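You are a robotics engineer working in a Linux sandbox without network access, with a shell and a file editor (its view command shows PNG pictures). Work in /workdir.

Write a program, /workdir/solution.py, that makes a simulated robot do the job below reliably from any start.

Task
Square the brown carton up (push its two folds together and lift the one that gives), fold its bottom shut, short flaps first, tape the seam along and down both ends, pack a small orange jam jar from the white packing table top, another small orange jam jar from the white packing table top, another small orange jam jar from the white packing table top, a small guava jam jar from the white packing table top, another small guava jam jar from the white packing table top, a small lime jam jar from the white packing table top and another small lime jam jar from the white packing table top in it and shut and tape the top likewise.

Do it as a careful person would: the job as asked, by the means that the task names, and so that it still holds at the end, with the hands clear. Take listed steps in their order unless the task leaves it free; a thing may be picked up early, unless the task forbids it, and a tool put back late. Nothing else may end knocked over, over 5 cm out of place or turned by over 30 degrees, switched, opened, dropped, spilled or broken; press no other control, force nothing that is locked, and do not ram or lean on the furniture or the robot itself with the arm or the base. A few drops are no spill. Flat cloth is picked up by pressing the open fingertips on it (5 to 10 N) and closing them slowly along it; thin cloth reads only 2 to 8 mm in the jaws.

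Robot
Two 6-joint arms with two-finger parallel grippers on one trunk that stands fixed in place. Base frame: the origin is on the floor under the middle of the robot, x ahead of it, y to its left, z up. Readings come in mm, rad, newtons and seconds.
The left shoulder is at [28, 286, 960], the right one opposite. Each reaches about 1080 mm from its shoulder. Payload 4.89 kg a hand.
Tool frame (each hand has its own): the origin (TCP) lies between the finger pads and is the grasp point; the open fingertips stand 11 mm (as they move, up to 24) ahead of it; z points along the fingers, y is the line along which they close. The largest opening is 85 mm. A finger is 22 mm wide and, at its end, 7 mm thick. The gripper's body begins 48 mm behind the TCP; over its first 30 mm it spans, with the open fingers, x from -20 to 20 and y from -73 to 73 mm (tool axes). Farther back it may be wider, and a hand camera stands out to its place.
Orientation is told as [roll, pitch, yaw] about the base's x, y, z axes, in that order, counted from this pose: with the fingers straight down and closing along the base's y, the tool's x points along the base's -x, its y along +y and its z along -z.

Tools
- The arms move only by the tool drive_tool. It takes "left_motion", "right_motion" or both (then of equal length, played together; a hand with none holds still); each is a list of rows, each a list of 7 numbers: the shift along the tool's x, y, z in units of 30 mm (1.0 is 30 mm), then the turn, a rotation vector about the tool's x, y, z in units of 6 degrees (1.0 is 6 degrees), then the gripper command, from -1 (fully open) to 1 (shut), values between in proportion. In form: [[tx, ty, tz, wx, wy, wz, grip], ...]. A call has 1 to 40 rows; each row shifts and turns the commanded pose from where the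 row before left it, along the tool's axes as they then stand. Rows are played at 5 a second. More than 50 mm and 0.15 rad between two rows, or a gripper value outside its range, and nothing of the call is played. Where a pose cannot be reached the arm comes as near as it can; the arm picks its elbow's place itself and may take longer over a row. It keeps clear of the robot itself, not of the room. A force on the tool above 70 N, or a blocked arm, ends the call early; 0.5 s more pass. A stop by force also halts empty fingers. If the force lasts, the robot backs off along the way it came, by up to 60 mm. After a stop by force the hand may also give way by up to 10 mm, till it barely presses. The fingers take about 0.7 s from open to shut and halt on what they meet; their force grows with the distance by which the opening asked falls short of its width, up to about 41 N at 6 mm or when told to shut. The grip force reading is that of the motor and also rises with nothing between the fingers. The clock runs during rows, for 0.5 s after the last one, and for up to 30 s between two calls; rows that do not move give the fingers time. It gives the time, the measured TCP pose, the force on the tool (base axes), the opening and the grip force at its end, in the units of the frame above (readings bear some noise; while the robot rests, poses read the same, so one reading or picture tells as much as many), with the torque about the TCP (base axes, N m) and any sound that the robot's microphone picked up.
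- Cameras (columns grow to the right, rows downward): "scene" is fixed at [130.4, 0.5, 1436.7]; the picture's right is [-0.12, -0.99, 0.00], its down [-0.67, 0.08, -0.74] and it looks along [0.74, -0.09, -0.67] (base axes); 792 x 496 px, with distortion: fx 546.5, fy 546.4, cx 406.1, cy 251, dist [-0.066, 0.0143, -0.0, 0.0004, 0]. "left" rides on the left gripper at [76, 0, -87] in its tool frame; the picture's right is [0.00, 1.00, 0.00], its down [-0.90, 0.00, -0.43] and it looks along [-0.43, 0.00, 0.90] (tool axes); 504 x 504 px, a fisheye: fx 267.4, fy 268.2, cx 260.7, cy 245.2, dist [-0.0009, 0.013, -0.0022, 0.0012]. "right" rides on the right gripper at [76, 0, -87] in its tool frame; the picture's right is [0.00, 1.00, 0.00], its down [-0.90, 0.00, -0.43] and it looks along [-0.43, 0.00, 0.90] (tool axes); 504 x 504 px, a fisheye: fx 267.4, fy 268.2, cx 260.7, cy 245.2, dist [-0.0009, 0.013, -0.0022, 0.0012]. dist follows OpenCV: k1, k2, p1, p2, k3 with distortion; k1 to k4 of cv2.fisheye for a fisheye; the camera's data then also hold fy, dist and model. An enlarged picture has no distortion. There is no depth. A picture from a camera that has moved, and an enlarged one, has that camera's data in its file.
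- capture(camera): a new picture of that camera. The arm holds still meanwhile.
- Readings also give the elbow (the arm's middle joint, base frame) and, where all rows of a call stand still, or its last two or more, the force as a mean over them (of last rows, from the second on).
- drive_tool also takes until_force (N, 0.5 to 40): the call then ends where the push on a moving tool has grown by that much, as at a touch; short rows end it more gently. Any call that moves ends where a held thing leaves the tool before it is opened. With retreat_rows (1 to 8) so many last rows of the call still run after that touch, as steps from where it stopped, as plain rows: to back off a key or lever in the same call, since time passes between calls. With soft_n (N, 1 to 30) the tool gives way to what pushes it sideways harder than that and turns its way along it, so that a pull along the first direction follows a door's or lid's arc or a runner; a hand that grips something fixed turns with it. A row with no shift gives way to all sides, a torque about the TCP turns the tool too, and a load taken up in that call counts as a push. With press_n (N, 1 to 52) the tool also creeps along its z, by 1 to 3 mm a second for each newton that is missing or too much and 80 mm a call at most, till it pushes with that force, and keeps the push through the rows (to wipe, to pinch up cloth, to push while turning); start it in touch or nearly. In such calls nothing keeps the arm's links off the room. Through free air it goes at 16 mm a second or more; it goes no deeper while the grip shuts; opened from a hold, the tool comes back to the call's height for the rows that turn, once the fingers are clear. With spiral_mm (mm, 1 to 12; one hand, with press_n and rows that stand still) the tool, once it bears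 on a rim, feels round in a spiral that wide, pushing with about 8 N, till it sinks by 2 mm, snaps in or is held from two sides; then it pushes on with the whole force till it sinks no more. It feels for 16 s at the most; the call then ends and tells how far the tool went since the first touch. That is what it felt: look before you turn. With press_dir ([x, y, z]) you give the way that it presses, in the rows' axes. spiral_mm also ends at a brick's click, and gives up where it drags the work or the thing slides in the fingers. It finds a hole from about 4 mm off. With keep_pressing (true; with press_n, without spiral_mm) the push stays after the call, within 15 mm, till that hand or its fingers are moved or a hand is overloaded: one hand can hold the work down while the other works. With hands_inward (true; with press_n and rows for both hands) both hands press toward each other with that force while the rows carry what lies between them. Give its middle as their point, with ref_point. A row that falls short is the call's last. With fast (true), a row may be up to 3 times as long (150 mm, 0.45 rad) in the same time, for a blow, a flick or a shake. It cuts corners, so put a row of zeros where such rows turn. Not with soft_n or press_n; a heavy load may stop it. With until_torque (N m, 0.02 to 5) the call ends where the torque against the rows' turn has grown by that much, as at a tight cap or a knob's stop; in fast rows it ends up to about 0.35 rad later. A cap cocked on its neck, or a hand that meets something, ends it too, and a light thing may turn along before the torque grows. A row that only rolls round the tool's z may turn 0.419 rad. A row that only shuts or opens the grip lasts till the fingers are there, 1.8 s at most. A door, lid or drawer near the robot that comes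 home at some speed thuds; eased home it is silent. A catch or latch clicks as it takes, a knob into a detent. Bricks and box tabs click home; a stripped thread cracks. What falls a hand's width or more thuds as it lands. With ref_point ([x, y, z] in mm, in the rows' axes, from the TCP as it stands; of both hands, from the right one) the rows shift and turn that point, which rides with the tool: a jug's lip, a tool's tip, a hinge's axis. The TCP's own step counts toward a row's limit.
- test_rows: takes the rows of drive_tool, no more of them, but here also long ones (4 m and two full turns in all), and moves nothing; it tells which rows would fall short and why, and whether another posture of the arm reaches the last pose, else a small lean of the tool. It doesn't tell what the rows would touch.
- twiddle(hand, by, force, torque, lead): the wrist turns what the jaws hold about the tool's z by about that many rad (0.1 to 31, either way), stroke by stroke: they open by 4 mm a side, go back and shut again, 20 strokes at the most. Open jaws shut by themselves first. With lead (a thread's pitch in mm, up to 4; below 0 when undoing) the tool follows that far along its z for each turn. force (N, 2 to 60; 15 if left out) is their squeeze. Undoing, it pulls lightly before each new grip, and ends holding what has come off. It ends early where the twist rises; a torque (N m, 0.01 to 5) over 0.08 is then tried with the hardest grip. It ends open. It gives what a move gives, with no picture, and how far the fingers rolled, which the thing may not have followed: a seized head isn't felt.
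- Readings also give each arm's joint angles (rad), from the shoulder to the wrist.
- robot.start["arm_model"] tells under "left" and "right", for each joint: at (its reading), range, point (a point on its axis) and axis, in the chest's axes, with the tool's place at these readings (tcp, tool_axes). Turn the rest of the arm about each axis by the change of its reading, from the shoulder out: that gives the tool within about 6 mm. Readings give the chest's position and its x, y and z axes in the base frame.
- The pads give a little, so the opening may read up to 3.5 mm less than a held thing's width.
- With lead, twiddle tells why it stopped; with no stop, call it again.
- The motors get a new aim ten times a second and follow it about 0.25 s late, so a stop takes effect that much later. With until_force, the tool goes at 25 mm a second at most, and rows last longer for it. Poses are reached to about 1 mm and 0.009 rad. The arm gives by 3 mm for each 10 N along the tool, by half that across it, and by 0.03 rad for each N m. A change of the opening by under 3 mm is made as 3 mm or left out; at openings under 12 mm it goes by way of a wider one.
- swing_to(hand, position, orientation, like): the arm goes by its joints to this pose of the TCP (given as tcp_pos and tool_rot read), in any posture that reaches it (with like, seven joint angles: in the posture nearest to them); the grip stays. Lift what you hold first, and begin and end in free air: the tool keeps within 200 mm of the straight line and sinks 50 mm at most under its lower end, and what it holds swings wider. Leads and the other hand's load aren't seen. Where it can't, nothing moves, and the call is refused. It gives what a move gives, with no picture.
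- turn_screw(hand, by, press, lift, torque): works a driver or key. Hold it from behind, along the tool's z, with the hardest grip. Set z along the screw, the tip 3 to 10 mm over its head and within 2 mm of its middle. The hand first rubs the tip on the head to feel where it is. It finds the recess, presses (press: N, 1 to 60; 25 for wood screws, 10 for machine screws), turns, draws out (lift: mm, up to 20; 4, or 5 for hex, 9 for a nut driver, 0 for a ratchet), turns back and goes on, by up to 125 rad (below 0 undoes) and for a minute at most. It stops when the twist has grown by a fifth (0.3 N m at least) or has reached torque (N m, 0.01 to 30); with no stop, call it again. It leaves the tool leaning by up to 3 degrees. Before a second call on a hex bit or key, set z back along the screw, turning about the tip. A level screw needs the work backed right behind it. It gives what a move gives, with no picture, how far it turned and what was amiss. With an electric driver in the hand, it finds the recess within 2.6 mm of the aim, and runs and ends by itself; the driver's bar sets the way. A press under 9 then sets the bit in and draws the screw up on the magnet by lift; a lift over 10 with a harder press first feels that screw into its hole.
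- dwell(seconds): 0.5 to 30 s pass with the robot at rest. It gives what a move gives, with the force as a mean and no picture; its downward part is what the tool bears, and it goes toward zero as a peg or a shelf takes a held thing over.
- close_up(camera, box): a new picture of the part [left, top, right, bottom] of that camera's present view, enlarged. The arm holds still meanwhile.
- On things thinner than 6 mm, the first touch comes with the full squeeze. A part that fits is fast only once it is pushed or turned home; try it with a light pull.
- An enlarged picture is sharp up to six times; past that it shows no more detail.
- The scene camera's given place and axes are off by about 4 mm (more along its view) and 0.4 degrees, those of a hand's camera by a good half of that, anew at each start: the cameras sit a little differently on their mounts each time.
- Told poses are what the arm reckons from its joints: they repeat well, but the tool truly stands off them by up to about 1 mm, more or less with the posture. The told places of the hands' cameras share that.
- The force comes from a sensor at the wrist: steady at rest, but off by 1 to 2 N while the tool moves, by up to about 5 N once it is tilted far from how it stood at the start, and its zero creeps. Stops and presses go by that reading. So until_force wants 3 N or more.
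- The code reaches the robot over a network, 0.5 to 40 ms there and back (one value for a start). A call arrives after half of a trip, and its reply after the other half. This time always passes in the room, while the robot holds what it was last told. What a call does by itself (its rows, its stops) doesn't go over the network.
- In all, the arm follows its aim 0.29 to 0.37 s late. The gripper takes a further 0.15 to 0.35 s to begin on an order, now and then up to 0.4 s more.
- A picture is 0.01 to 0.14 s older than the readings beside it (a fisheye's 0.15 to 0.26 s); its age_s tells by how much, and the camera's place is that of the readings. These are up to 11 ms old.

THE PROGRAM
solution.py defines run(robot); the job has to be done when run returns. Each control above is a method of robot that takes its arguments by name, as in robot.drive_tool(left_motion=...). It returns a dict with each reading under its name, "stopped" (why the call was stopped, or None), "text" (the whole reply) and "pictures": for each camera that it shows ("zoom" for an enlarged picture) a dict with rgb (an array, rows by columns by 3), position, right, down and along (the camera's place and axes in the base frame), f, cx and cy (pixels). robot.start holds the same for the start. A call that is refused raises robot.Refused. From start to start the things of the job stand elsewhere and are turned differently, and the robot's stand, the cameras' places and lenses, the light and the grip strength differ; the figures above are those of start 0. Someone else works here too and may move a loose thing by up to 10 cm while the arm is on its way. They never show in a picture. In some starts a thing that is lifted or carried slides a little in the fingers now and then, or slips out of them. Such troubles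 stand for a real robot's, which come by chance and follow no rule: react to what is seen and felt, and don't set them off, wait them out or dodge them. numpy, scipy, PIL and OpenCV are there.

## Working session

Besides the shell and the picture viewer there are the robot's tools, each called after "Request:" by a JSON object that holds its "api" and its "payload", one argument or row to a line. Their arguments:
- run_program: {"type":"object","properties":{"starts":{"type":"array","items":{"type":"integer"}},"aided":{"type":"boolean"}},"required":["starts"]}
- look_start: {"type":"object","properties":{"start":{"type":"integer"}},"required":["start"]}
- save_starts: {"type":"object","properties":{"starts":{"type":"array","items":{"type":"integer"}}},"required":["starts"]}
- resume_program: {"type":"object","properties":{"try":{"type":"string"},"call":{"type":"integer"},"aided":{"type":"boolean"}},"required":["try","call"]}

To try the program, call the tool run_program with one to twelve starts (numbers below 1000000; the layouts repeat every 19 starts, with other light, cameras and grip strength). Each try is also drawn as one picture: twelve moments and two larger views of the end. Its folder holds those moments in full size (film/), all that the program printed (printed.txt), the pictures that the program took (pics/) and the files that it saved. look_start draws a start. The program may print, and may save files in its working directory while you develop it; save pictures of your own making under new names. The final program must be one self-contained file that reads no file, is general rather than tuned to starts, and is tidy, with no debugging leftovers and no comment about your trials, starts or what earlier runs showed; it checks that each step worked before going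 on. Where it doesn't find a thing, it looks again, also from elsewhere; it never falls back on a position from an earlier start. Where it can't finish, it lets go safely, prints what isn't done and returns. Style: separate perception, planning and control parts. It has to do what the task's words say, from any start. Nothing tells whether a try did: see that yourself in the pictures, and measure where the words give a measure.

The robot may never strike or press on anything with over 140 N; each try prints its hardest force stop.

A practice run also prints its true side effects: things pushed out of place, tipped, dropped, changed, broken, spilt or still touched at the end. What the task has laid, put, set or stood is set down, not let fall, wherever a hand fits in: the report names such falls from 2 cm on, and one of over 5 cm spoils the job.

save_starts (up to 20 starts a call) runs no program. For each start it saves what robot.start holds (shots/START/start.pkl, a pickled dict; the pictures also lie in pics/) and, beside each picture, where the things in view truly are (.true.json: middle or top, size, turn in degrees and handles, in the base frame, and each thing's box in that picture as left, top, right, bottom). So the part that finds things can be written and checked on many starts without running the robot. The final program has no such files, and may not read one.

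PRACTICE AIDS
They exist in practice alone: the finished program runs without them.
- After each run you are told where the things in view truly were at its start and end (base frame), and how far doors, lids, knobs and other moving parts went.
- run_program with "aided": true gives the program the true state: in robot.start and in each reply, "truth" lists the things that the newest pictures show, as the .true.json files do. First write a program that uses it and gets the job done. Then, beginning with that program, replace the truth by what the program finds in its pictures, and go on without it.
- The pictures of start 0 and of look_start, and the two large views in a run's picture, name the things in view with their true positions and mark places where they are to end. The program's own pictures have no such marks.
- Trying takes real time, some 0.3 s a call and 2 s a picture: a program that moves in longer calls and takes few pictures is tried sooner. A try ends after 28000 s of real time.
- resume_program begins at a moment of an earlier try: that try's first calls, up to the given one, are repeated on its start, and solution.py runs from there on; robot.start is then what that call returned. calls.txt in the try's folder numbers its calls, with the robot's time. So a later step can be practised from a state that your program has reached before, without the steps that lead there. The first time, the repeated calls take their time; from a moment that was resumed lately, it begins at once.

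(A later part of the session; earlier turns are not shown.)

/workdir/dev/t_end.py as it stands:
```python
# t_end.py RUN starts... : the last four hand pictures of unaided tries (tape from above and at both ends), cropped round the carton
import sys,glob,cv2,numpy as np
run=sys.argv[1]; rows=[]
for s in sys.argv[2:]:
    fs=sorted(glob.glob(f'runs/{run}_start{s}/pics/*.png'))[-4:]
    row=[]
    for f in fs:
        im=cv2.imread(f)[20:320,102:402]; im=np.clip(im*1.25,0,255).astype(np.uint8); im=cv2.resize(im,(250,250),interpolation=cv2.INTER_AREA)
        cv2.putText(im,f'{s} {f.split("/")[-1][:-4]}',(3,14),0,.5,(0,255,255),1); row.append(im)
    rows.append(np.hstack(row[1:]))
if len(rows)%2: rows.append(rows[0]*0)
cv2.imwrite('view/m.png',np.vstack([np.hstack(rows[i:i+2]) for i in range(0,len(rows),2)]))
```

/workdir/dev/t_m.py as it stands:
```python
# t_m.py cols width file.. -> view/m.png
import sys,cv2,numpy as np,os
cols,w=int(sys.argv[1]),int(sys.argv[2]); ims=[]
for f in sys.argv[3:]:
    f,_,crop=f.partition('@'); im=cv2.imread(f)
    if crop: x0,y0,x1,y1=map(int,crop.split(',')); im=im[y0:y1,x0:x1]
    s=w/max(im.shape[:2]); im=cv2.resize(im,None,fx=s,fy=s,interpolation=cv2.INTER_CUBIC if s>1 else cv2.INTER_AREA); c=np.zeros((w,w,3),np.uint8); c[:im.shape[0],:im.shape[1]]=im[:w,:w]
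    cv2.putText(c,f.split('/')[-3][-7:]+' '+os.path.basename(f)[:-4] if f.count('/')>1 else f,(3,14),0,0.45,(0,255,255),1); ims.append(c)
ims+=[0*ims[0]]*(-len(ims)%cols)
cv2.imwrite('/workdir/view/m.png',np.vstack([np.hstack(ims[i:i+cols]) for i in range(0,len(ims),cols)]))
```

View /workdir/runs/060_start79/film.png

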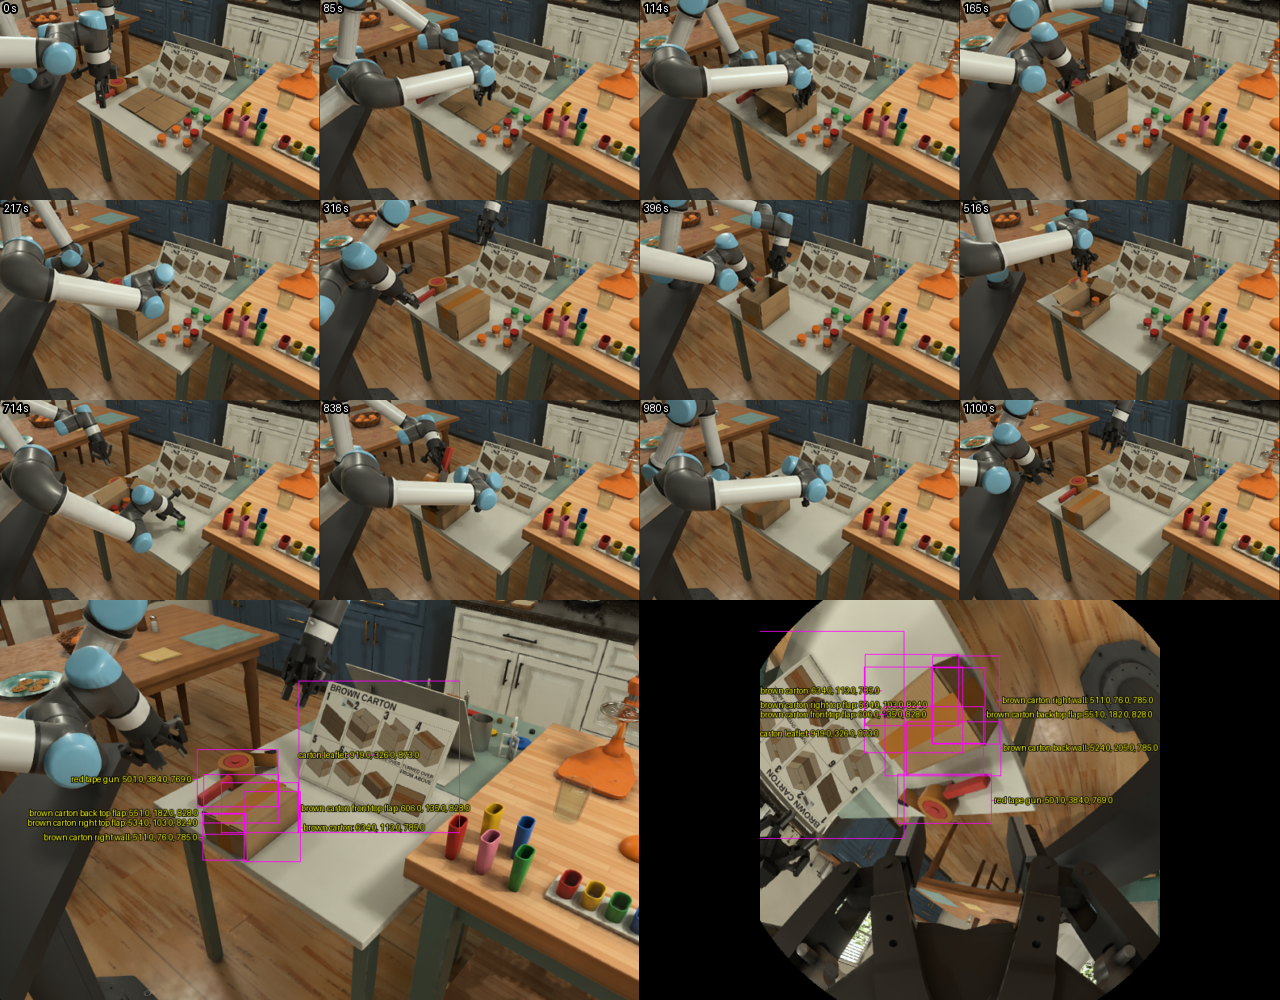

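```bash
cd /workdir; rm -f view/m.png; P=runs/060_start79/pics; python dev/t_m.py 4 370 $P/463_left.png $P/475_left.png $P/500_left.png $P/501_right.png $P/518_left.png $P/531_left.png $P/557_left.png $P/558_right.png
```

```text
(no output)
```

View /workdir/view/m.png

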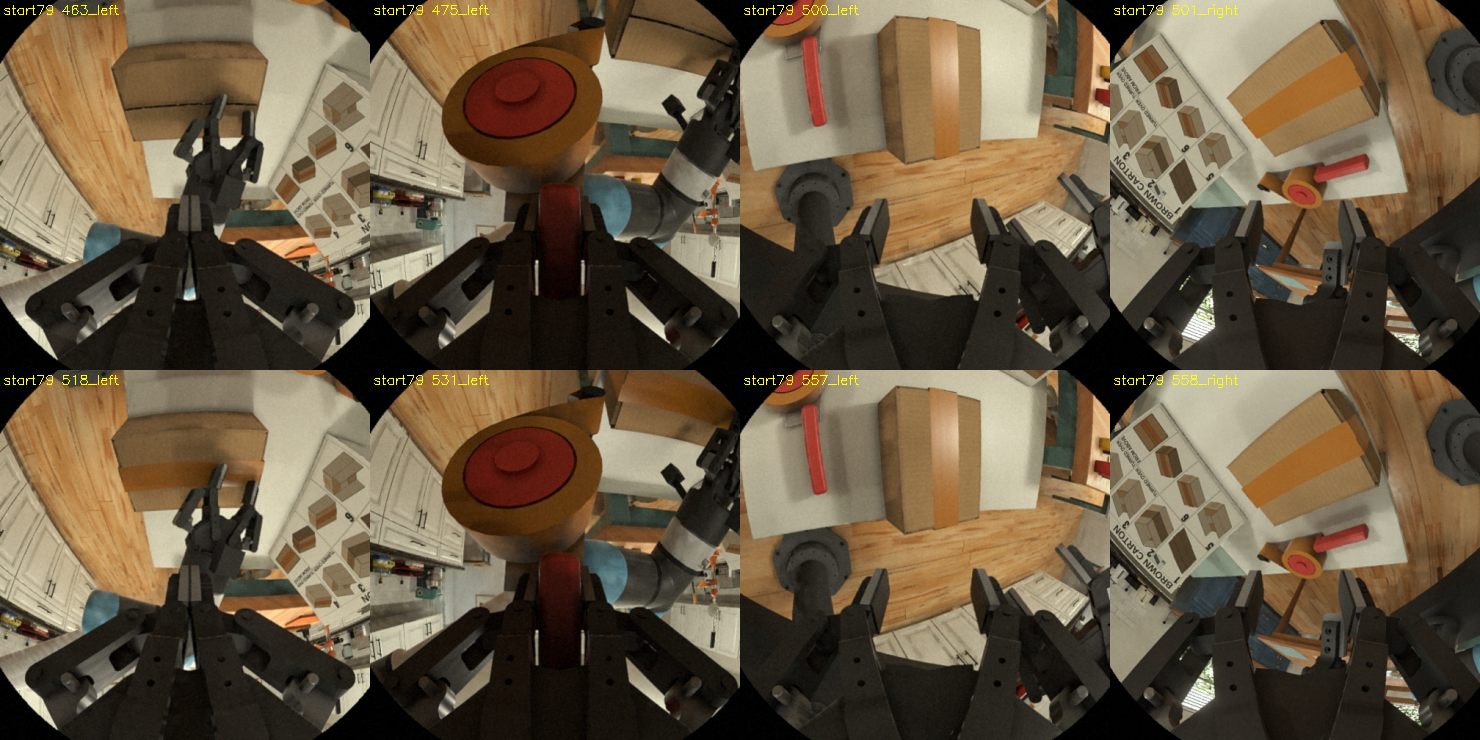

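```bash
cd /workdir; cat src/p5b_find.py; cat dev/t_survey.py
```

```text
# ----------------------------------------------------------------------------
# Perception: finding each thing
# ----------------------------------------------------------------------------

SURE, CERTAIN = 0.5, 0.72             # the share of a thing's edges that has to show, and that leaves no doubt


def search_table(views, ahead, angle):
    """Roughly the frame of a table about so far ahead and so turned: x along its front edge from the left end, z up."""
    length, depth = TABLE_SIZE
    points = grid(np.arange(-length / 2 - 100, length / 2 + 101, 40), np.arange(-depth / 2 - 260, 100, 40), 0)
    inset = np.minimum(length / 2 - np.abs(points[:, 0]), points[:, 1] + depth / 2)
    probes = [(points[(inset > 0) & (inset < 130)], {WHITE: 1, RED: 1, GREEN: 1, BROWN: 0.2}), (points[inset < 0], {WHITE: -3})]
    return placed(search_place(views, probes, vec(ahead, 0, angle), (160, 480, 25), 4000)) @ shift(-length / 2, -depth / 2)


def table_shape(back, loose):
    """The table's edges; its frame lies about back behind the work frame, at a height that is known to about loose."""
    length, depth = TABLE_SIZE
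    edges = [((0, 0, 0), (length, 0, 0)), ((length, 0, 0), (length, depth / 2, 0)), ((0, 0.8 * depth, 0), (0, 0, 0))]
    upper = np.concatenate([line(a, b, 15) for a, b in edges])
    both, outward = np.concatenate([upper, upper - TABLE_BOARD * UP]), np.cross(upper[:, 1] - upper[:, 0], UP)

    def shown(x, eye):
        outside = ((apply(inv(placed(x)), eye) - upper[:, 0]) * outward).sum(1) > 0
        return np.r_[~outside, outside]

    return Shape(vec(0, back, 0, 0), vec(30, 30, 4, loose), lambda x: apply(shift(z=x[3]) @ placed(x), both), shown)


def fit_table(views, loose):
    """The table's frame near that of the views, and how sure that is: most edge shows, with no white before its front."""
    def merit(fit):
        before = apply(placed(fit[0]), grid(range(20, 741, 15), -25, 0))
        return np.nansum(fit[1]) - sum((view.kind(view.project(before)) == WHITE).sum() for view in views)

    x, found = max((fit_edges(views, table_shape(back, loose), (24, 12, 6, 4)) for back in (0, -30, 30, 60)), key=merit)
    return shift(z=x[3]) @ placed(x), share(found, 30)


def find_leaflet(views):
    """The frame of the leaflet's foot, from its two rows of drawings."""
    def face(across, up):
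        points = grid(across, up)
        return points[:, :1] * (1, 0, 0) + points[:, 1:] * LEAFLET_SLOPE

    columns = vec(-150, -50, 50, 150)
    drawn = face((columns[:, None] + (-32, 0, 32)).ravel(), (58, 88, 192, 226))
    blank = np.vstack([face(np.linspace(-190, 190, 12), (12, 26, 126)), face((-203, -100, 0, 100, 203), (45, 72, 100, 200, 230))])
    probes = [(drawn, {BROWN: 1, ORANGE: 1, WHITE: -1}), (blank, {WHITE: 0.7, BROWN: -1, ORANGE: -1})]
    x = search_place(views, probes, vec(TABLE_SIZE[0] / 2 + 20, 370, 0), (130, 90, 15), 5000)
    return placed(x), colour_score(views, probes, x[None])[0]


def find_table(views):
    """The frame of the white table with the leaflet on it, and how sure that is."""
    found = []
    for angle, ahead in itertools.product((-90, -45, 0, 45), (550, 850)):
        rough = search_table(views, ahead, angle)
        fine, sure = fit_table([view.changed(rough) for view in views], 20)
        if sure > 0.3:
            sure *= min(find_leaflet([view.changed(rough @ fine) for view in views])[1], 1.15)
        found.append((rough @ fine, sure))
    return max(found, key=lambda f: f[1])


def barest_spots(views):
    """Points of the table; first those round which a picture shows nothing but its white top."""
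    spots = grid((50, 120, 200, 280), range(60, 701, 40), 0)[:, [1, 0, 2]]
    around = spots[:, None] + grid((-25, 0, 25), (-25, 0, 25), 0)
    white = np.max([(view.kind(view.project(around)) == WHITE).mean(1) for view in views if view.fisheye], 0)
    return spots[np.argsort(-white, kind='stable')]


def varied(carton, x):
    return carton.but(place=placed(x), corner=x[3], upper=tuple(x[4:]))


def carton_shape(guess, loose):
    """The outline of the carton near the guess, with its corner and upper flaps known to about loose."""
    edges = [box_edges(half) for _, half in guess.panels()]

    def pieces(x):
        return np.concatenate([apply(frame, e) for (frame, _), e in zip(varied(guess, x).panels(), edges)])

    return Shape(np.r_[numbers(guess.place), guess.corner, guess.upper], np.r_[10, 10, 4, loose], pieces,
                 lambda x, eye: on_outline(varied(guess, x).panels(), pieces(x), eye))


def fit_carton(views, guess, loose):
    """The carton near the guess, and how sure that is."""
    x, found = fit_edges(views, carton_shape(guess, loose), (14, 8, 4, 2.5))
    return varied(guess, x), share(found)


def search_carton(views, guess, reach):
    """Roughly the carton's place, from its colour; it may be well off, as the floor beside the table is brown too."""
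    home = guess.but(place=np.eye(4)).panels()
    points = np.vstack([apply(frame, grid(0, (-0.9, 0, 0.9), (-0.85, 0.85)) * half) for frame, half in home])
    return placed(search_place(views, [(points, {BROWN: 0.3, ORANGE: 0.1, WHITE: -1})], numbers(guess.place), reach))


def find_carton(views, guesses, loose, reach=(130, 130, 35)):
    """The carton that is most like one of the guesses, and how sure that is; if need be, it is searched within reach."""
    def better(best, starts):
        return max([best, *(fit_carton(views, start, loose) for start in starts)], key=lambda f: f[1])

    best = better((guesses[0], 0.0), guesses)
    if best[1] < CERTAIN:
        centres = [guess.but(place=search_carton(views, guess, reach)) for guess in guesses] + list(guesses)
        for off in ((0, 0), (0, 25), (25, 0), (-25, 0), (0, -25), (0, 50), (30, 40), (-30, 40), (0, 75)):
            if best[1] < CERTAIN:
                best = better(best, [centre.but(place=shift(*off) @ centre.place) for centre in centres])
    if min(apart(best[0].place, guess.place) for guess in guesses) > 20:
        best = better(fit_carton(views, best[0], loose), [guess.but(place=best[0].place) for guess in guesses])
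    return best


GUN_ROLL = np.concatenate([circle(GUN_HUB + 1.8 * UP, 52.5, 48), circle(GUN_HUB, 36.7, 48), circle(GUN_HUB + 5.1 * UP, 13.8, 16)])
GUN_HANDLE = shift(-87.5, -17.8, 29), (65.0, 10.3, 15.0)


def gun_shape(gun):
    pieces = np.concatenate([GUN_ROLL, apply(GUN_HANDLE[0], box_edges(GUN_HANDLE[1], 5))])

    def shown(x, eye):
        return np.r_[np.ones(len(GUN_ROLL), bool), on_outline([GUN_HANDLE], pieces[len(GUN_ROLL):], apply(inv(placed(x)), eye))]

    return Shape(numbers(gun), vec(8, 8, 4), lambda x: apply(placed(x), pieces), shown)


def find_gun(views, guess, reach):
    """The gun as it lies on the table, from its red hub, its roll and its handle."""
    probes = [(circle(GUN_HUB, 26, 12)[:, 0], {RED: 1, WHITE: -1, BROWN: -1}),
              (circle(GUN_HUB, 45, 12)[:, 0], {ORANGE: 0.5, BROWN: 0.3, WHITE: -1, RED: -1}),
              (grid(np.linspace(-145, -30, 8), (-23, -13), 40), {RED: 1, WHITE: -0.5, BROWN: -0.5})]
    x, found = fit_edges(views, gun_shape(placed(search_place(views, probes, numbers(guess), reach, 5000))), (10, 5, 2.5))
    return placed(x), share(found, 25)


def find_in_hand(view, tool, grip, shape, starts, stiff=0.0):
    """The grip on a thing that may have slipped, from its shape before the hand's camera; and how sure that is.

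    Each degree by which it would have turned takes stiff off the certainty."""
    def slipped(x):
        return shift(*grip[:3, 3]) @ nudge(x) @ shift(*-grip[:3, 3])

    pieces, spread = shape
    best = grip, 0.0
    for start in starts:
        x, found = fit_edges([view], Shape(start, spread, lambda x: apply(tool @ inv(grip) @ slipped(x), pieces)), (10, 5, 3, 1.5))
        sure = share(found, len(pieces) / 4.5) - stiff * np.linalg.norm(x[3:])
        best = max(best, (inv(slipped(x)) @ grip, sure), key=lambda f: f[1])
        if best[1] > 0.85:
            break
    return best


def find_gun_in_hand(view, tool, grip):
    starts = [vec(slide, 0, 0, 0, droop, 0) for droop in (0, 4, 8, -4, 12, 17) for slide in (0, 7, -7)]
    return find_in_hand(view, tool, grip, (GUN_ROLL, (4, 1.5, 1.5, 1, 5, 1)), starts)


LID_HUES = {'guava': (-25, 21), 'orange': (21, 100), 'lime': (110, 175)}
LID_RADIUS, LID_HEIGHT = 20.0, 14.5
JAM = 19.0, 3.0, 27.0                 # its radius, and from where to where it fills the jar


def lid_shape(place):
    """The upper rim of the lid of a jar that stands near place, and the near side of its lower one."""
    ring = circle((0, 0, 0), LID_RADIUS, 24)
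    rims = np.concatenate([ring, ring - LID_HEIGHT * UP]) + (place[2] + JAR_HEIGHT) * UP
    return Shape(place[:2], vec(5, 5), lambda x: rims + (*x, 0),
                 lambda x, eye: np.r_[np.ones(len(ring), bool), ((eye - (*x, 0)) * ring[:, 0]).sum(1) > 3 * LID_RADIUS ** 2])


def lid_kind(view, place):
    """The kind of jam, from the strongest colours of the lid; None if it has none."""
    tint = view.tints_at(view.project(grid(*[(-11, -4, 4, 11)] * 2, (JAR_HEIGHT, JAR_HEIGHT - LID_HEIGHT)) + place))
    if len(tint) < 12:
        return None
    tint = np.median(tint[np.argsort(-np.linalg.norm(tint, axis=1))[:len(tint) // 3]], 0)
    hue = np.degrees(np.arctan2(tint[1], tint[0]))
    return next((kind for kind, (low, high) in LID_HUES.items() if low < hue <= high and np.linalg.norm(tint) > 0.3), None)


def lid_coloured(view, place):
    """Whether there is colour all along the near side of a lid at place, and some on its top, which may glare."""
    ring = circle((0, 0, 0), 1, 24)[:, 0]
    near = ring[ring @ unit((view.place - place) * (1, 1, 0)) > 0.35]
    side, top = (np.linalg.norm(view.tints_at(view.project(place + JAR_HEIGHT * UP + points)), axis=1)
                 for points in (LID_RADIUS * near - 0.55 * LID_HEIGHT * UP, np.vstack([15 * ring, 7 * ring[::3]])))
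    return len(side) > 1 and len(top) > 1 and np.percentile(side, 15) > 0.25 and np.median(top) > 0.12


def fit_lid(view, place):
    """The place of a standing jar, from the rims of its lid; and how sure that is."""
    x, found = fit_edges([view], lid_shape(place), (4, 2.5, 1.5))
    return vec(*x, place[2]), share(found, 10)


def lid_scores(view, points, step):
    """How much like a lid's rim the picture is round each of a grid of points."""
    pixels = view.project(points)
    seen = (view.kind(pixels) != HIDDEN) & view.close_to(points)
    slopes = np.stack(np.gradient(np.log(view.colours(pixels) + 12), axis=(0, 1)), -1)
    angles, score, total = np.arange(0, 360, 15), 0, 0
    for angle in angles:
        radial = vec(cos(angle), sin(angle))
        outward, along = (np.sum((slopes @ d) ** 2, -1) for d in (radial, radial[::-1] * (1, -1)))
        back = -np.rint(LID_RADIUS / step * radial).astype(int)
        score = score + np.roll(seen * (outward - along) / (outward + along + 0.003), back, (0, 1))
        total = total + np.roll(seen, back, (0, 1))
    return score / np.maximum(total, 0.85 * len(angles))


def find_jars(view, low, high, floor=0.0, step=2.0):
    """The kinds and places of the jars that stand on this floor between low and high."""
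    xs, ys = (np.arange(a - LID_RADIUS, b + LID_RADIUS, step) for a, b in zip(low, high))
    points = grid(xs, ys, floor + JAR_HEIGHT).reshape(len(xs), len(ys), 3)
    score, jars = lid_scores(view, points, step) * ((points[..., :2] > low) & (points[..., :2] < high)).all(-1), []
    while score.max() > 0.45:
        peak = points[np.unravel_index(score.argmax(), score.shape)]
        score *= np.linalg.norm(points - peak, axis=-1) > LID_RADIUS / 2
        behind = (peak - view.place) * (1, 1, 0) * LID_HEIGHT / (view.place - peak)[2]
        for top, least in ((peak, 0.68), (peak + behind, 0.8)):           # the rim that stands out may be the lower one
            place, sure = fit_lid(view, top - JAR_HEIGHT * UP)
            kind = lid_kind(view, place)
            if kind and sure > least and lid_coloured(view, place):
                jars.append((kind, place))
                body = segment_gap(view.place, 2 * points - view.place, place, place + 30 * UP) < JAR_RADIUS
                score *= (1 - 0.5 * body) * (np.linalg.norm(points - top, axis=-1) > 1.9 * LID_RADIUS)
                break
    return jars


def find_jar_in_hand(view, tool, grip):
    """The grip on a jar that was taken from straight above, from the rims of its lid and the near side of its foot."""
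    ring = circle((0, 0, JAR_HEIGHT), LID_RADIUS, 48)
    near = ring[:, 0] @ grip[:3, 0] > 0.5 * LID_RADIUS
    rims = np.concatenate([ring, ring[near] - LID_HEIGHT * UP, circle((0, 0, 3), JAR_RADIUS, 48)[near]])
    starts = [vec(0, 0, -sunk, *(tilt * grip[:3, 1])) for tilt in (0, 12, -12) for sunk in (0, 6, 12)]
    return find_in_hand(view, tool, grip, (rims, (3, 3, 4, 4, 4, 0.01)), starts, 0.012)


def meets_cylinder(start, ways, radius, low, high):
    """Which rays from start meet a cylinder round the z axis."""
    nearest = -(start[..., :2] * ways[..., :2]).sum(-1) / (ways[..., :2] ** 2).sum(-1)
    ends = (vec(low, high)[:, None, None] - start[..., 2]) / ways[..., 2]
    points = start + np.clip(nearest, ends.min(0), ends.max(0))[..., None] * ways
    return np.hypot(points[..., 0], points[..., 1]) < radius


def jar_score(frames, eye, rays, depth):
    """How well a jar at each frame explains the depth of colour along these rays; its label may hide the jam."""
    start, ways = (eye - frames[:, None, :3, 3]) @ frames[:, :3, :3], rays @ frames[:, :3, :3] + 1e-9
    neck, vivid = JAR_HEIGHT - LID_HEIGHT, depth > 0.3
    lid = meets_cylinder(start, ways, LID_RADIUS, neck, JAR_HEIGHT)
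    lid &= (start[..., 2] > neck) | ~meets_cylinder(start, ways, LID_RADIUS, 0, neck)
    jam = meets_cylinder(start, ways, *JAM) & ~lid
    strong = 0.7 + 0.3 * depth / np.percentile(depth[vivid], 90)
    return (lid @ np.where(vivid, strong, -1.5) + jam @ np.where(vivid, 0.85, -0.03)) / max(vivid.sum(), 100)


def find_loose_jar(view, near, reach):
    """The frame of the foot of the one jar that shows on the bare table, standing or lying; and how sure that is."""
    pixels = view.project(grid(*[np.arange(a - reach, a + reach, 3) for a in near[:2]], JAR_RADIUS))
    pixels = pixels[view.kind(pixels) != HIDDEN]
    rays = view.rays(pixels)
    spots, below = (view.place + rays * (z - view.place[2]) / rays[:, 2:] for z in (JAR_RADIUS, 0))
    depth = np.linalg.norm(view.tints_at(pixels), axis=1) * ((below[:, :2] > 6) & (below[:, :2] < vec(*TABLE_SIZE) - 6)).all(1)
    vivid = spots[depth > 0.3]
    if len(vivid) < 40:
        return None, 0.0
    vivid = vivid[::len(vivid) // 600 + 1]
    centre = vivid[(np.linalg.norm(vivid - vivid[:, None], axis=-1) < 30).sum(1).argmax()]
    close, found = np.linalg.norm(spots - centre, axis=1) < 65, []
    for rest in (np.eye(4), JAR_LYING):
        def score(places):
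            return jar_score(np.array([placed(x) for x in places]) @ rest, view.place, rays[close], depth[close])

        x = search(score, vec(*centre[:2], 0), (35, 35, 180), 1500)
        found.append((placed(x) @ rest, score(x[None])[0]))
    return max(found, key=lambda f: f[1])


def tape_contrast(views, top):
    """How much the seam stands out from the card beside it, along the top and down both ends; nan where none shows it."""
    spots = [(x, LID - HINGE, UP) for x in range(-96, 97, 12)]
    spots += [(end * OUTSIDE[0], z, vec(end, 0, 0)) for end in (-1, 1) for z in (-12, -22, -32)]
    contrast = np.full(len(spots), np.nan)
    for view, (i, (x, z, normal)) in itertools.product(views, enumerate(spots)):
        points = apply(top, grid(x, (-44, -36, -14, -8, 8, 14, 36, 44), z))
        pixels = view.project(points)
        if unit(view.place - points[3]) @ top[:3, :3] @ normal > 0.2 and (view.kind(pixels) != HIDDEN).all():
            shades = np.log(view.colours(pixels) + 4).reshape(4, 2, 3).mean(1)
            contrast[i] = np.fmax(contrast[i], np.linalg.norm(shades[[1, 2]] - shades[[0, 3]], axis=1).min())
    return contrast


def shows_tape(views, top):
    """Whether the pictures show tape along the seam and on the ends, as far as these are in view."""
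    along, near, far = np.split(tape_contrast(views, top), (17, 20))
    return np.isfinite(along).sum() > 8 and (along < 0.1).sum() < 2 and (near < 0.1).sum() < 2 and (far < 0.1).sum() < 2
# replays the survey's perception on the pictures of runs
import sys,time; sys.path.insert(0,'/workdir/dev')
from final import *
import final
class H:
    def __init__(s,R): s.frame=np.eye(4); s.robot=s; s.start={'pictures':{c:R.pic(R.d+f'/pics/000_{c}.png') for c in R.whites}}
    def chest(s): return inv(s.frame)@shift(0,0,960)
for run in sys.argv[1:]:
    R=PicRun(run); h=H(R); room=Room(h.chest()); sc=Scene(h,room); ids=R.ids(); ids=[i for i in ids if i[0]<3][-3:]+[i for i in ids if i[0]>=3 and i[1]!='scene']; t=time.process_time()
    def take(n):
        out=[R.view(k,h.frame,c,mount=sc.mounts[c]) for k,c in ids[:n]]; del ids[:n]; return out
    sc.start_afresh(); V=take(5)
    if not sc.find_table(V): print(run,'no table'); continue
    D=[sc.survey(V,20)]
    for _ in range(2): V+=take(2); D.append(sc.survey(V,20))
    n=len(barest_spots(V)); sc.reframe(shift(z=740-h.frame[2,3]),V); d=sc.survey(V,.01); V=sc.calibrate(V,d); D+=[d,sc.survey(V,.01)]
    close=[v for v in V if v.fisheye]; s=R.start%19
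    q=fit_table(V,.01)[1],find_leaflet(V)[1],fit_carton(close,sc.carton,(1.5,1,1,1,1))[1],find_gun(close,sc.gun,(30,30,20))[1]
    print(run,D,'q',np.round(100*np.array(q)),'table',numbers(inv(LY.tframe(s))@h.frame),'leaf',numbers(sc.leaflet),'carton',numbers(inv(LY.cframe(s))@h.frame@sc.carton.place),len(sc.jars),f'{time.process_time()-t:.0f}s',flush=True)
```

```bash
cd /workdir; cat src/p5a_views.py; cat src/p3_things.py
```

```text
# ----------------------------------------------------------------------------
# Perception: pictures, and fitting a model's edges to them
# ----------------------------------------------------------------------------

HIDDEN, WHITE, BROWN, ORANGE, RED, GREEN, PLAIN = range(7)


def tints(rgb):
    """Red over green and green over blue, as logarithms: they hardly change with the brightness."""
    return -np.diff(np.log(rgb + 4.0), axis=-1)


def white_tint(picture):
    """The tint that white things have in this camera."""
    rgb = cv2.blur(picture['rgb'], (3, 3))[::3, ::3].reshape(-1, 3)
    rgb = rgb[rgb.max(1) < 250]
    bright = tints(rgb[rgb.min(1) > np.percentile(rgb.min(1), 70)])
    white = np.median(bright[np.argsort(np.linalg.norm(bright, axis=1))[:len(bright) // 20]], 0)
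    for _ in range(4):
        white = np.median(bright[np.linalg.norm(bright - white, axis=1) < 0.07], 0)
    return white


class View:
    """One picture and its camera; points are given in the work frame."""

    def __init__(self, camera, picture, frame, white):
        axes = np.c_[picture['right'], picture['down'], picture['along']]
        self.camera, self.pose = camera, inv(frame) @ pose(picture['position'], axes)
        self.focal, self.centre = vec(picture['f'], picture.get('fy', picture['f'])), vec(picture['cx'], picture['cy'])
        self.fisheye, self.dist = picture.get('model') == 'fisheye', picture.get('dist', np.zeros(5))
        self.rgb = cv2.GaussianBlur(picture['rgb'].astype(np.float32), (0, 0), 0.7)
        self.white, tint = white, tints(self.rgb) - white
        depth, hue = np.linalg.norm(tint, axis=-1), np.degrees(np.arctan2(tint[..., 1], tint[..., 0]))
        self.kinds = np.select([self.rgb.max(-1) < 35,
                                (depth < 0.12) & (self.rgb.min(-1) > 65),
                                (depth > 0.3) & (hue > 110) & (hue < 175),
                                (depth > 0.35) & (hue > -20) & (hue < 19),
                                (tint[..., 0] > 0.33) & (hue > 19) & (hue < 75),
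                                (depth > 0.14) & (hue > 25) & (hue < 80)], [PLAIN, WHITE, GREEN, RED, ORANGE, BROWN], PLAIN)
        if self.fisheye:
            rows, columns = np.indices(self.kinds.shape)
            self.kinds[np.hypot(columns - self.centre[0], rows - self.centre[1]) > 1.08 * self.focal[0]] = HIDDEN

    @property
    def place(self):
        return self.pose[:3, 3]

    def changed(self, frame=np.eye(4), mount=np.eye(4)):
        """This picture with points given in another frame, or with a camera that sits off its told place by mount."""
        view = copy.copy(self)
        view.pose = inv(frame) @ self.pose @ mount
        return view

    def project(self, points):
        p, k = apply(inv(self.pose), points), self.dist
        radius = np.hypot(p[..., 0], p[..., 1]) + 1e-9
        angle = np.arctan2(radius, p[..., 2])
        if self.fisheye:
            bent = angle * np.polyval([k[3], k[2], k[1], k[0], 1], angle ** 2)
        else:
            bent = np.tan(np.minimum(angle, 1.0))
            bent = bent * np.polyval([k[4], k[1], k[0], 1], bent ** 2)
        return self.centre + self.focal * p[..., :2] * (bent / radius)[..., None]

    def close_to(self, points):
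        """Whether these points are near enough to show small things well."""
        return np.linalg.norm(points - self.place, axis=-1) < 2.2 * self.focal[0]

    def rays(self, pixels):
        flat = (np.asarray(pixels, float) - self.centre) / self.focal
        bent = np.linalg.norm(flat, axis=-1, keepdims=True) + 1e-9
        angles = np.linspace(0, 1.5 if self.fisheye else 1.0, 600)
        table = self.project(apply(self.pose, np.c_[np.sin(angles), 0 * angles, np.cos(angles)]))
        angle = np.interp(bent, (table[:, 0] - self.centre[0]) / self.focal[0], angles)
        return np.concatenate([flat / bent * np.sin(angle), np.cos(angle)], -1) @ self.pose[:3, :3].T

    def kind(self, pixels):
        """The kind of colour at these pixels."""
        column, row = np.moveaxis(np.rint(pixels).astype(int), -1, 0)
        inside = (column >= 0) & (row >= 0) & (column < self.kinds.shape[1]) & (row < self.kinds.shape[0])
        return np.where(inside, self.kinds[row * inside, column * inside], HIDDEN)

    def colours(self, pixels):
        flat = np.float32(pixels).reshape(len(pixels), -1, 2)
        return cv2.remap(self.rgb, flat, None, cv2.INTER_LINEAR).reshape(*pixels.shape[:-1], 3)

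    def tints_at(self, pixels):
        """The tints at those of the pixels that are in view."""
        return tints(self.colours(pixels))[self.kind(pixels) != HIDDEN] - self.white

    def without(self, capsules=(), boxes=(), level=0.0):
        """This picture less the parts in which these capsules and boxes hide the plane at this level."""
        rays = self.rays(np.stack(np.indices(self.kinds.shape)[::-1], -1)[2::4, 2::4])
        ends = self.place + rays * (level - self.place[2]) / np.minimum(rays[..., 2:], -0.05)
        met = covered(boxes, self.place, ends, 1.0)
        for (a, b), radius in capsules:
            met |= segment_gap(self.place, ends, a, b) < radius
        view = copy.copy(self)
        view.kinds = np.where(cv2.resize(np.uint8(met), self.kinds.shape[::-1], interpolation=cv2.INTER_NEAREST), HIDDEN, self.kinds)
        return view


def grid(*axes):
    return np.array(list(itertools.product(*[np.atleast_1d(a) for a in axes])), float)


def placed(x):
    return pose((x[0], x[1], 0), rz(x[2]))


def numbers(place):
    return vec(place[0, 3], place[1, 3], heading(place))


def colour_score(views, probes, places):
    """How well the colours suit a thing at each place (x, y, angle); a probe is points and a mark for each kind."""
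    c, s, total = cos(places[:, 2:]), sin(places[:, 2:]), 0
    for points, marks in probes:
        x, y, z = points.T
        moved = np.stack([places[:, :1] + c * x - s * y, places[:, 1:2] + s * x + c * y, z + 0 * c], -1)
        table = np.array([marks.get(kind, 0.0) for kind in range(PLAIN + 1)])
        kinds = np.array([view.kind(view.project(moved)) for view in views])
        total = total + (table[kinds].sum(0) / np.maximum((kinds != HIDDEN).sum(0), 1)).mean(1)
    return total


def search(score, centre, spread, count):
    """The place round centre with the highest score: a random search that closes in on its best finds."""
    chance, spread = np.random.default_rng(0), vec(*spread)
    places = centre + spread * chance.uniform(-1, 1, (count, 3))
    for scale in (0.15, 0.08, 0.04, 0.02, 0):
        off = (np.abs(places - centre) / spread).max(1)
        best = places[np.argsort(0.02 * off + (off > 1.2) - score(places))[:40]]
        places = np.vstack([best, np.repeat(best, 15, 0) + scale * spread * chance.normal(size=(600, 3))])
    return best[0]


def search_place(views, probes, centre, spread, count=2500):
    return search(functools.partial(colour_score, views, probes), centre, spread, count)


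def line(a, b, step=10.0, margin=4.0):
    """A straight edge as short pieces, each a pair of points."""
    a, b = np.asarray(a, float), np.asarray(b, float)
    length = np.linalg.norm(b - a)
    at = np.linspace(margin, length - margin, max(2, int(round(length / step))))[:, None, None] + [[-0.5], [0.5]]
    return a + at * (b - a) / length


def circle(centre, radius, count=36):
    angles = np.linspace(0, 360, count, endpoint=False)[:, None] + [-1, 1]
    return vec(*centre) + radius * np.stack([cos(angles), sin(angles), 0 * angles], -1)


def box_edges(half, step=16.0):
    """The edges of a box round the origin, but for very short ones."""
    corners = grid(*[(-h, h) for h in half])
    return np.concatenate([line(a, b, step) for a, b in itertools.combinations(corners, 2)
                           if (a != b).sum() == 1 and np.linalg.norm(a - b) > step])


def covered(boxes, eye, points, length=np.inf):
    """Whether the rays from eye through these points meet a box (a frame and half sizes) within length times that way."""
    met = np.zeros(points.shape[:-1], bool)
    for frame, half in boxes:
        start = apply(inv(frame), eye)
        way = apply(inv(frame), points) - start + 1e-9
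        low, high = (-np.array(half) - start) / way, (np.array(half) - start) / way
        met |= np.minimum(low, high).max(-1).clip(0) < np.maximum(low, high).min(-1).clip(None, length)
    return met


def on_outline(boxes, pieces, eye):
    """Which pieces of the boxes' edges lie on their common outline, seen from eye."""
    middle = pieces.mean(1)
    aside = unit(np.cross(middle - eye, pieces[:, 1] - pieces[:, 0]) + 1e-9)
    far, near, next_, beyond = covered(boxes, eye, middle + vec(-6, -0.7, 0.7, 6)[:, None, None] * aside)
    return (near & ~next_ & ~beyond) | (next_ & ~near & ~far)


def find_edges(view, pieces, reach):
    """The strongest colour step across each piece, within reach pixels: its place, normal and strength."""
    ends = view.project(pieces)
    middle, along = ends.mean(1), unit(ends[:, 1] - ends[:, 0] + 1e-9)
    normal = along[:, ::-1] * (1, -1)
    offsets = np.arange(-reach - 1, reach + 1.01, 0.5)
    across = middle[:, None] + offsets[:, None] * normal[:, None]
    colours = view.colours(across[:, :, None] + np.arange(-2, 3)[:, None] * along[:, None, None]).mean(2)
    step = (colours[:, 4:] - colours[:, :-4]) / (colours.mean(1, keepdims=True) + 12)
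    grey = step.mean(-1)
    strength = np.hypot(grey, 2 * np.linalg.norm(step - grey[..., None], axis=-1))
    peaks = np.where((strength[:, 1:-1] >= strength[:, 2:]) & (strength[:, 1:-1] >= strength[:, :-2]), strength[:, 1:-1], 0)
    best = 1 + np.argmax(np.sqrt(peaks) * np.exp(-0.5 * (offsets[3:-3] / reach) ** 2), 1)
    low, peak, high = (strength[np.arange(len(best)), best + k] for k in (-1, 0, 1))
    found = offsets[best + 2] + np.clip(0.25 * (low - high) / np.minimum(low - 2 * peak + high, -1e-6), -0.25, 0.25)
    in_view = (view.kind(across[:, ::2]) != HIDDEN).all(1)
    return middle + found[:, None] * normal, normal, np.where(in_view, peak * peaks.any(1), -1)


@dataclasses.dataclass
class Shape:
    """Edges that depend on some numbers x, which lie within about spread of start.

    pieces(x) gives the edges; shown(x, eye) tells which of their pieces show from there."""

    start: np.ndarray
    spread: np.ndarray
    pieces: object
    shown: object = lambda x, eye: True


def nudge(x):
    """A small motion, from three lengths and three angles."""
    return pose(x[:3], Rotation.from_rotvec(np.radians(x[3:])).as_matrix())


def fit_edges(views, shape, reaches, moved=lambda view, x: view):
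    """Fit a shape's numbers so that its edges lie on those of the pictures; moved lets them shift the cameras too.

    Returns the numbers and, for each picture and piece, 1 if it was found, 0 if not and nan if it is not in view."""
    start, spread = np.array(shape.start, float), np.array(shape.spread, float)
    x = start.copy()
    for reach in reaches:
        pieces = shape.pieces(x)
        pixels, normal, strength = map(np.array, zip(*[find_edges(moved(view, x), pieces, reach) for view in views]))
        shown = np.array([shape.shown(x, view.place) & (s >= 0) for view, s in zip(views, strength)])
        weight = shown * np.clip((strength - 0.03) / 0.1, 0, 1)

        def misses(x):
            middles = shape.pieces(x).mean(1)
            return (([moved(view, x).project(middles) for view in views] - pixels) * normal).sum(-1)

        miss = misses(x)
        slope = np.stack([(misses(x + 0.01 * d) - miss).ravel() * 100 for d in np.diag(spread)], 1)
        for scale in (reach / 2, reach / 4, reach / 6):
            w = (weight / (1 + (miss / max(scale, 0.6)) ** 2) ** 2).ravel()
            x -= spread * np.linalg.solve(slope.T * w @ slope + np.eye(len(x)), slope.T * w @ miss.ravel() + (x - start) / spread)
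            miss = misses(x)
    return x, np.where(shown, (np.abs(miss) < 1.5) & (weight > 0.1), np.nan)


def fit_mounts(views, shapes):
    """How each camera sits off its told place, so that all pictures agree on where these shapes are."""
    cameras, cuts = sorted({view.camera for view in views}), np.cumsum([len(shape.start) for shape in shapes])

    def parts(x):
        return zip(shapes, np.split(x, cuts))

    def mount(camera, x):
        return nudge(x[cuts[-1]:].reshape(-1, 6)[cameras.index(camera)])

    whole = Shape(np.concatenate([shape.start for shape in shapes] + [np.zeros(6 * len(cameras))]),
                  np.concatenate([shape.spread for shape in shapes] + [(2, 2, 4, 0.25, 0.25, 0.25)] * len(cameras)),
                  lambda x: np.concatenate([shape.pieces(part) for shape, part in parts(x)]),
                  lambda x, eye: np.concatenate([shape.shown(part, eye) for shape, part in parts(x)]))
    x, _ = fit_edges(views, whole, (8, 5, 3, 2), lambda view, x: view.changed(mount=mount(view.camera, x)))
    return {camera: mount(camera, x) for camera in cameras}


def share(found, least=10):
    """The share of the pieces in view that were found; 0 if there are too few to tell."""
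    return float(np.nansum(found) / max(np.isfinite(found).sum(), 2 * least))


# ----------------------------------------------------------------------------
# The shapes of the things
# ----------------------------------------------------------------------------

LONG, WIDE, CARD = 210.0, 140.0, 3.5
FLAP_END = 114.0                      # from the middle of the walls to the edge of a straight flap
HINGE = 39.0                          # from the middle of the walls to a short flap's hinge
LID = HINGE + 5.75                    # from the middle of the walls to the outside of the shut long flaps
FLAPS = {'near': (0, 106.75, 0, 72.0), 'far': (180, 106.75, 0, 72.0),       # heading, distance, height, length
         'right': (90, 71.75, 4, 71.0), 'left': (-90, 71.75, 4, 71.0)}
JAR_RADIUS, JAR_HEIGHT = 21.5, 52.0
JAR_LYING = pose((-JAR_HEIGHT / 2, 0, JAR_RADIUS), ry(90))
JAR_ORDER = ['orange'] * 3 + ['guava'] * 2 + ['lime'] * 2
JAR_SLOTS = [(76, 0, 90), (-76, 0, 90), (44, 40, 0), (-44, 40, 0), (0, 0, 0),     # x, y, the jaws' closing line
             (44, -40, 0), (-44, -40, 0)]
TABLE_SIZE, TABLE_BOARD = (760.0, 600.0), 22.0
LEAFLET_SLOPE = unit((0, 136, 264))

GUN_GRIP = pose((-45, -17.8, 33), ry(-35) @ DOWN @ rz(180))       # aslant, so that more of the pads lies on the handle
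GUN_ROLLER, ROLLER_RADIUS = vec(141.5, -50.4, 29), 12.0
GUN_HUB = vec(36.3, 9.4, 50.7)        # the middle of the roll's face
GUN_PARTS = [((-140, -18, 29), (-30, -18, 29), 18), ((36, 11, 29), (36, 11, 29), 55), ((90, -30, 29), (135, -45, 29), 26)]


def hinge(top, flap):
    """A flap's hinge frame (x inward, z up); top lies between the upper short hinges, x along the seam."""
    angle, distance, height, _ = FLAPS[flap]
    return top @ pose((0, 0, height), rz(angle)) @ shift(-distance)


def outline(low, high):
    """Points along the twelve edges of a box."""
    grid = np.array(list(itertools.product(*[np.linspace(a, b, int((b - a) / 22) + 2) for a, b in zip(low, high)])))
    return grid[(np.isclose(grid, low) | np.isclose(grid, high)).sum(1) >= 2]


OUTSIDE = vec(LONG / 2 + CARD, WIDE / 2 + CARD)
FLAT_OUTLINE = outline((-LONG / 2, -FLAP_END, 0), (LONG / 2 + WIDE, FLAP_END, 12))
TUBE_OUTLINE = outline((-OUTSIDE[0] - 6, -FLAP_END, -OUTSIDE[1]), (OUTSIDE[0] + 6, FLAP_END, OUTSIDE[1]))
BOX_OUTLINE = outline((*-OUTSIDE, -FLAP_END), (*OUTSIDE, LID))
GUN_OUTLINE = np.vstack([[GUN_HUB + 52 * rz(angle)[0] for angle in range(0, 360, 20)],
                         outline((-152, -28, 14), (-30, -8, 44)), outline((95, -62, 5), (153, -25, 52))])


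def unknown_solids():
    """All that may stand on or beside a table, before anything has been found."""
    return [Solid(np.eye(4), (200, -2000, -700), (2000, 2000, 275))]


def table_solids():
    return [Solid(np.eye(4), (-20, -10, -80), (TABLE_SIZE[0] + 20, TABLE_SIZE[1], 0))]


def surroundings():
    """Space past the table's back and its far corner, where furniture may stand."""
    return [Solid(np.eye(4), (TABLE_SIZE[0] + 15, 110, -700), (2000, 2000, 170)),
            Solid(np.eye(4), (TABLE_SIZE[0] + 55, 150, -700), (2000, 2000, 255)),
            Solid(np.eye(4), (-1000, TABLE_SIZE[1] - 20, -700), (2000, 2000, 275))]


def leaflet_solids(foot):
    """The standing leaflet; foot lies in the middle of its front edge."""
    return [Solid(foot, (-216, -5, 0), (216, 200, 268), [(np.cross((1, 0, 0), LEAFLET_SLOPE), vec(0, -5, 0))])]


def gun_solids(gun):
    return [Solid(gun, (-155, -30, 0), (-15, -5, 48)), Solid(gun, (-16, -42, 0), (90, 64, 58)),
            Solid(gun, (90, -64, 0), (155, -10, 58))]


def jar_solids(places):
    corners = [rz(angle)[0] for angle in range(45, 360, 90)]
    return [Solid(shift(*p[:2]), (-JAR_RADIUS, -JAR_RADIUS, 0), (JAR_RADIUS, JAR_RADIUS, JAR_HEIGHT),
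                  [(n, JAR_RADIUS * n) for n in corners]) for p in places]


def carried(frame, parts):
    """Capsules given in a thing's frame, as seen from the tool that holds it at frame."""
    return [(apply(inv(frame), a), apply(inv(frame), b), r) for a, b, r in parts]


SHUT, STRAIGHT = (90.0,) * 4, (0.0,) * 4
SPRUNG = (87.0, 87.0, 50.0, 50.0)     # about how folded flaps come to rest without tape


@dataclasses.dataclass(frozen=True, eq=False)
class Carton:
    """The carton as it is on the table.

    It lies on a long wall, with place under that wall, while pitch is None; else place lies under its middle and
    it is tipped by pitch. The angles of the flaps at its two ends are in the order of FLAPS."""

    place: np.ndarray
    pitch: float = 0.0
    corner: float = 90.0
    upper: tuple = STRAIGHT
    lower: tuple = STRAIGHT

    def but(self, **changes):
        return dataclasses.replace(self, **changes)

    @property
    def middle(self):
        """The frame of its middle: x along the long walls, z toward the upper end."""
        if self.pitch is None:
            return self.place @ pose((WIDE / 2 * cos(self.corner), 0, CARD + WIDE / 2 * sin(self.corner)), rx(90))
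        height = OUTSIDE[0] if self.pitch else LID if self.lower == SHUT else FLAP_END
        return self.place @ pose((0, 0, height), ry(self.pitch))

    @property
    def lying(self):
        """The frame of its middle, with y toward the lower end."""
        return self.middle @ turn(rx(-90))

    @property
    def top(self):
        return self.middle @ shift(z=HINGE)

    def panels(self):
        """The four walls and eight flaps, as frames and half sizes."""
        across, middle = WIDE / 2 * vec(cos(self.corner), sin(self.corner), 0), self.middle
        sides = [((-LONG / 2, 0, 0), self.corner - 90), ((LONG / 2, 0, 0), self.corner + 90), (-across, 90), (across, -90)]
        boxes = []
        for (at, angle), width, (_, _, height, length), upper, lower in zip(
                sides, (WIDE, WIDE, LONG, LONG), FLAPS.values(), self.upper, self.lower):
            wall = middle @ pose(at, rz(angle)) @ shift(-CARD / 2)
            boxes.append((wall, (CARD / 2, width / 2, HINGE + height)))
            for end, fold in ((1, upper), (-1, lower)):
                flap = wall @ pose((0, 0, end * (HINGE + height)), ry(end * fold)) @ shift(z=end * length / 2)
                boxes.append((flap, (CARD / 2, width / 2 - CARD * (width == WIDE), length / 2)))
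        return boxes

    def solids(self):
        """Obstacles for the arms: the walls as one block, and each flap."""
        panels = self.panels()
        low, high = ((-LONG / 2, -FLAP_END, 0), (LONG / 2 + WIDE, FLAP_END, 14))
        if self.corner < 10:
            return [Solid(self.place, low, high)]
        slant = WIDE / 2 * abs(cos(self.corner))
        half = vec(OUTSIDE[0] + slant, WIDE / 2 * sin(self.corner) + CARD, LID) + 2
        return [Solid(self.middle, -half, half)] + [Solid(frame, -vec(*size) - 4, vec(*size) + 4)
                                                    for i, (frame, size) in enumerate(panels) if i % 3]
```

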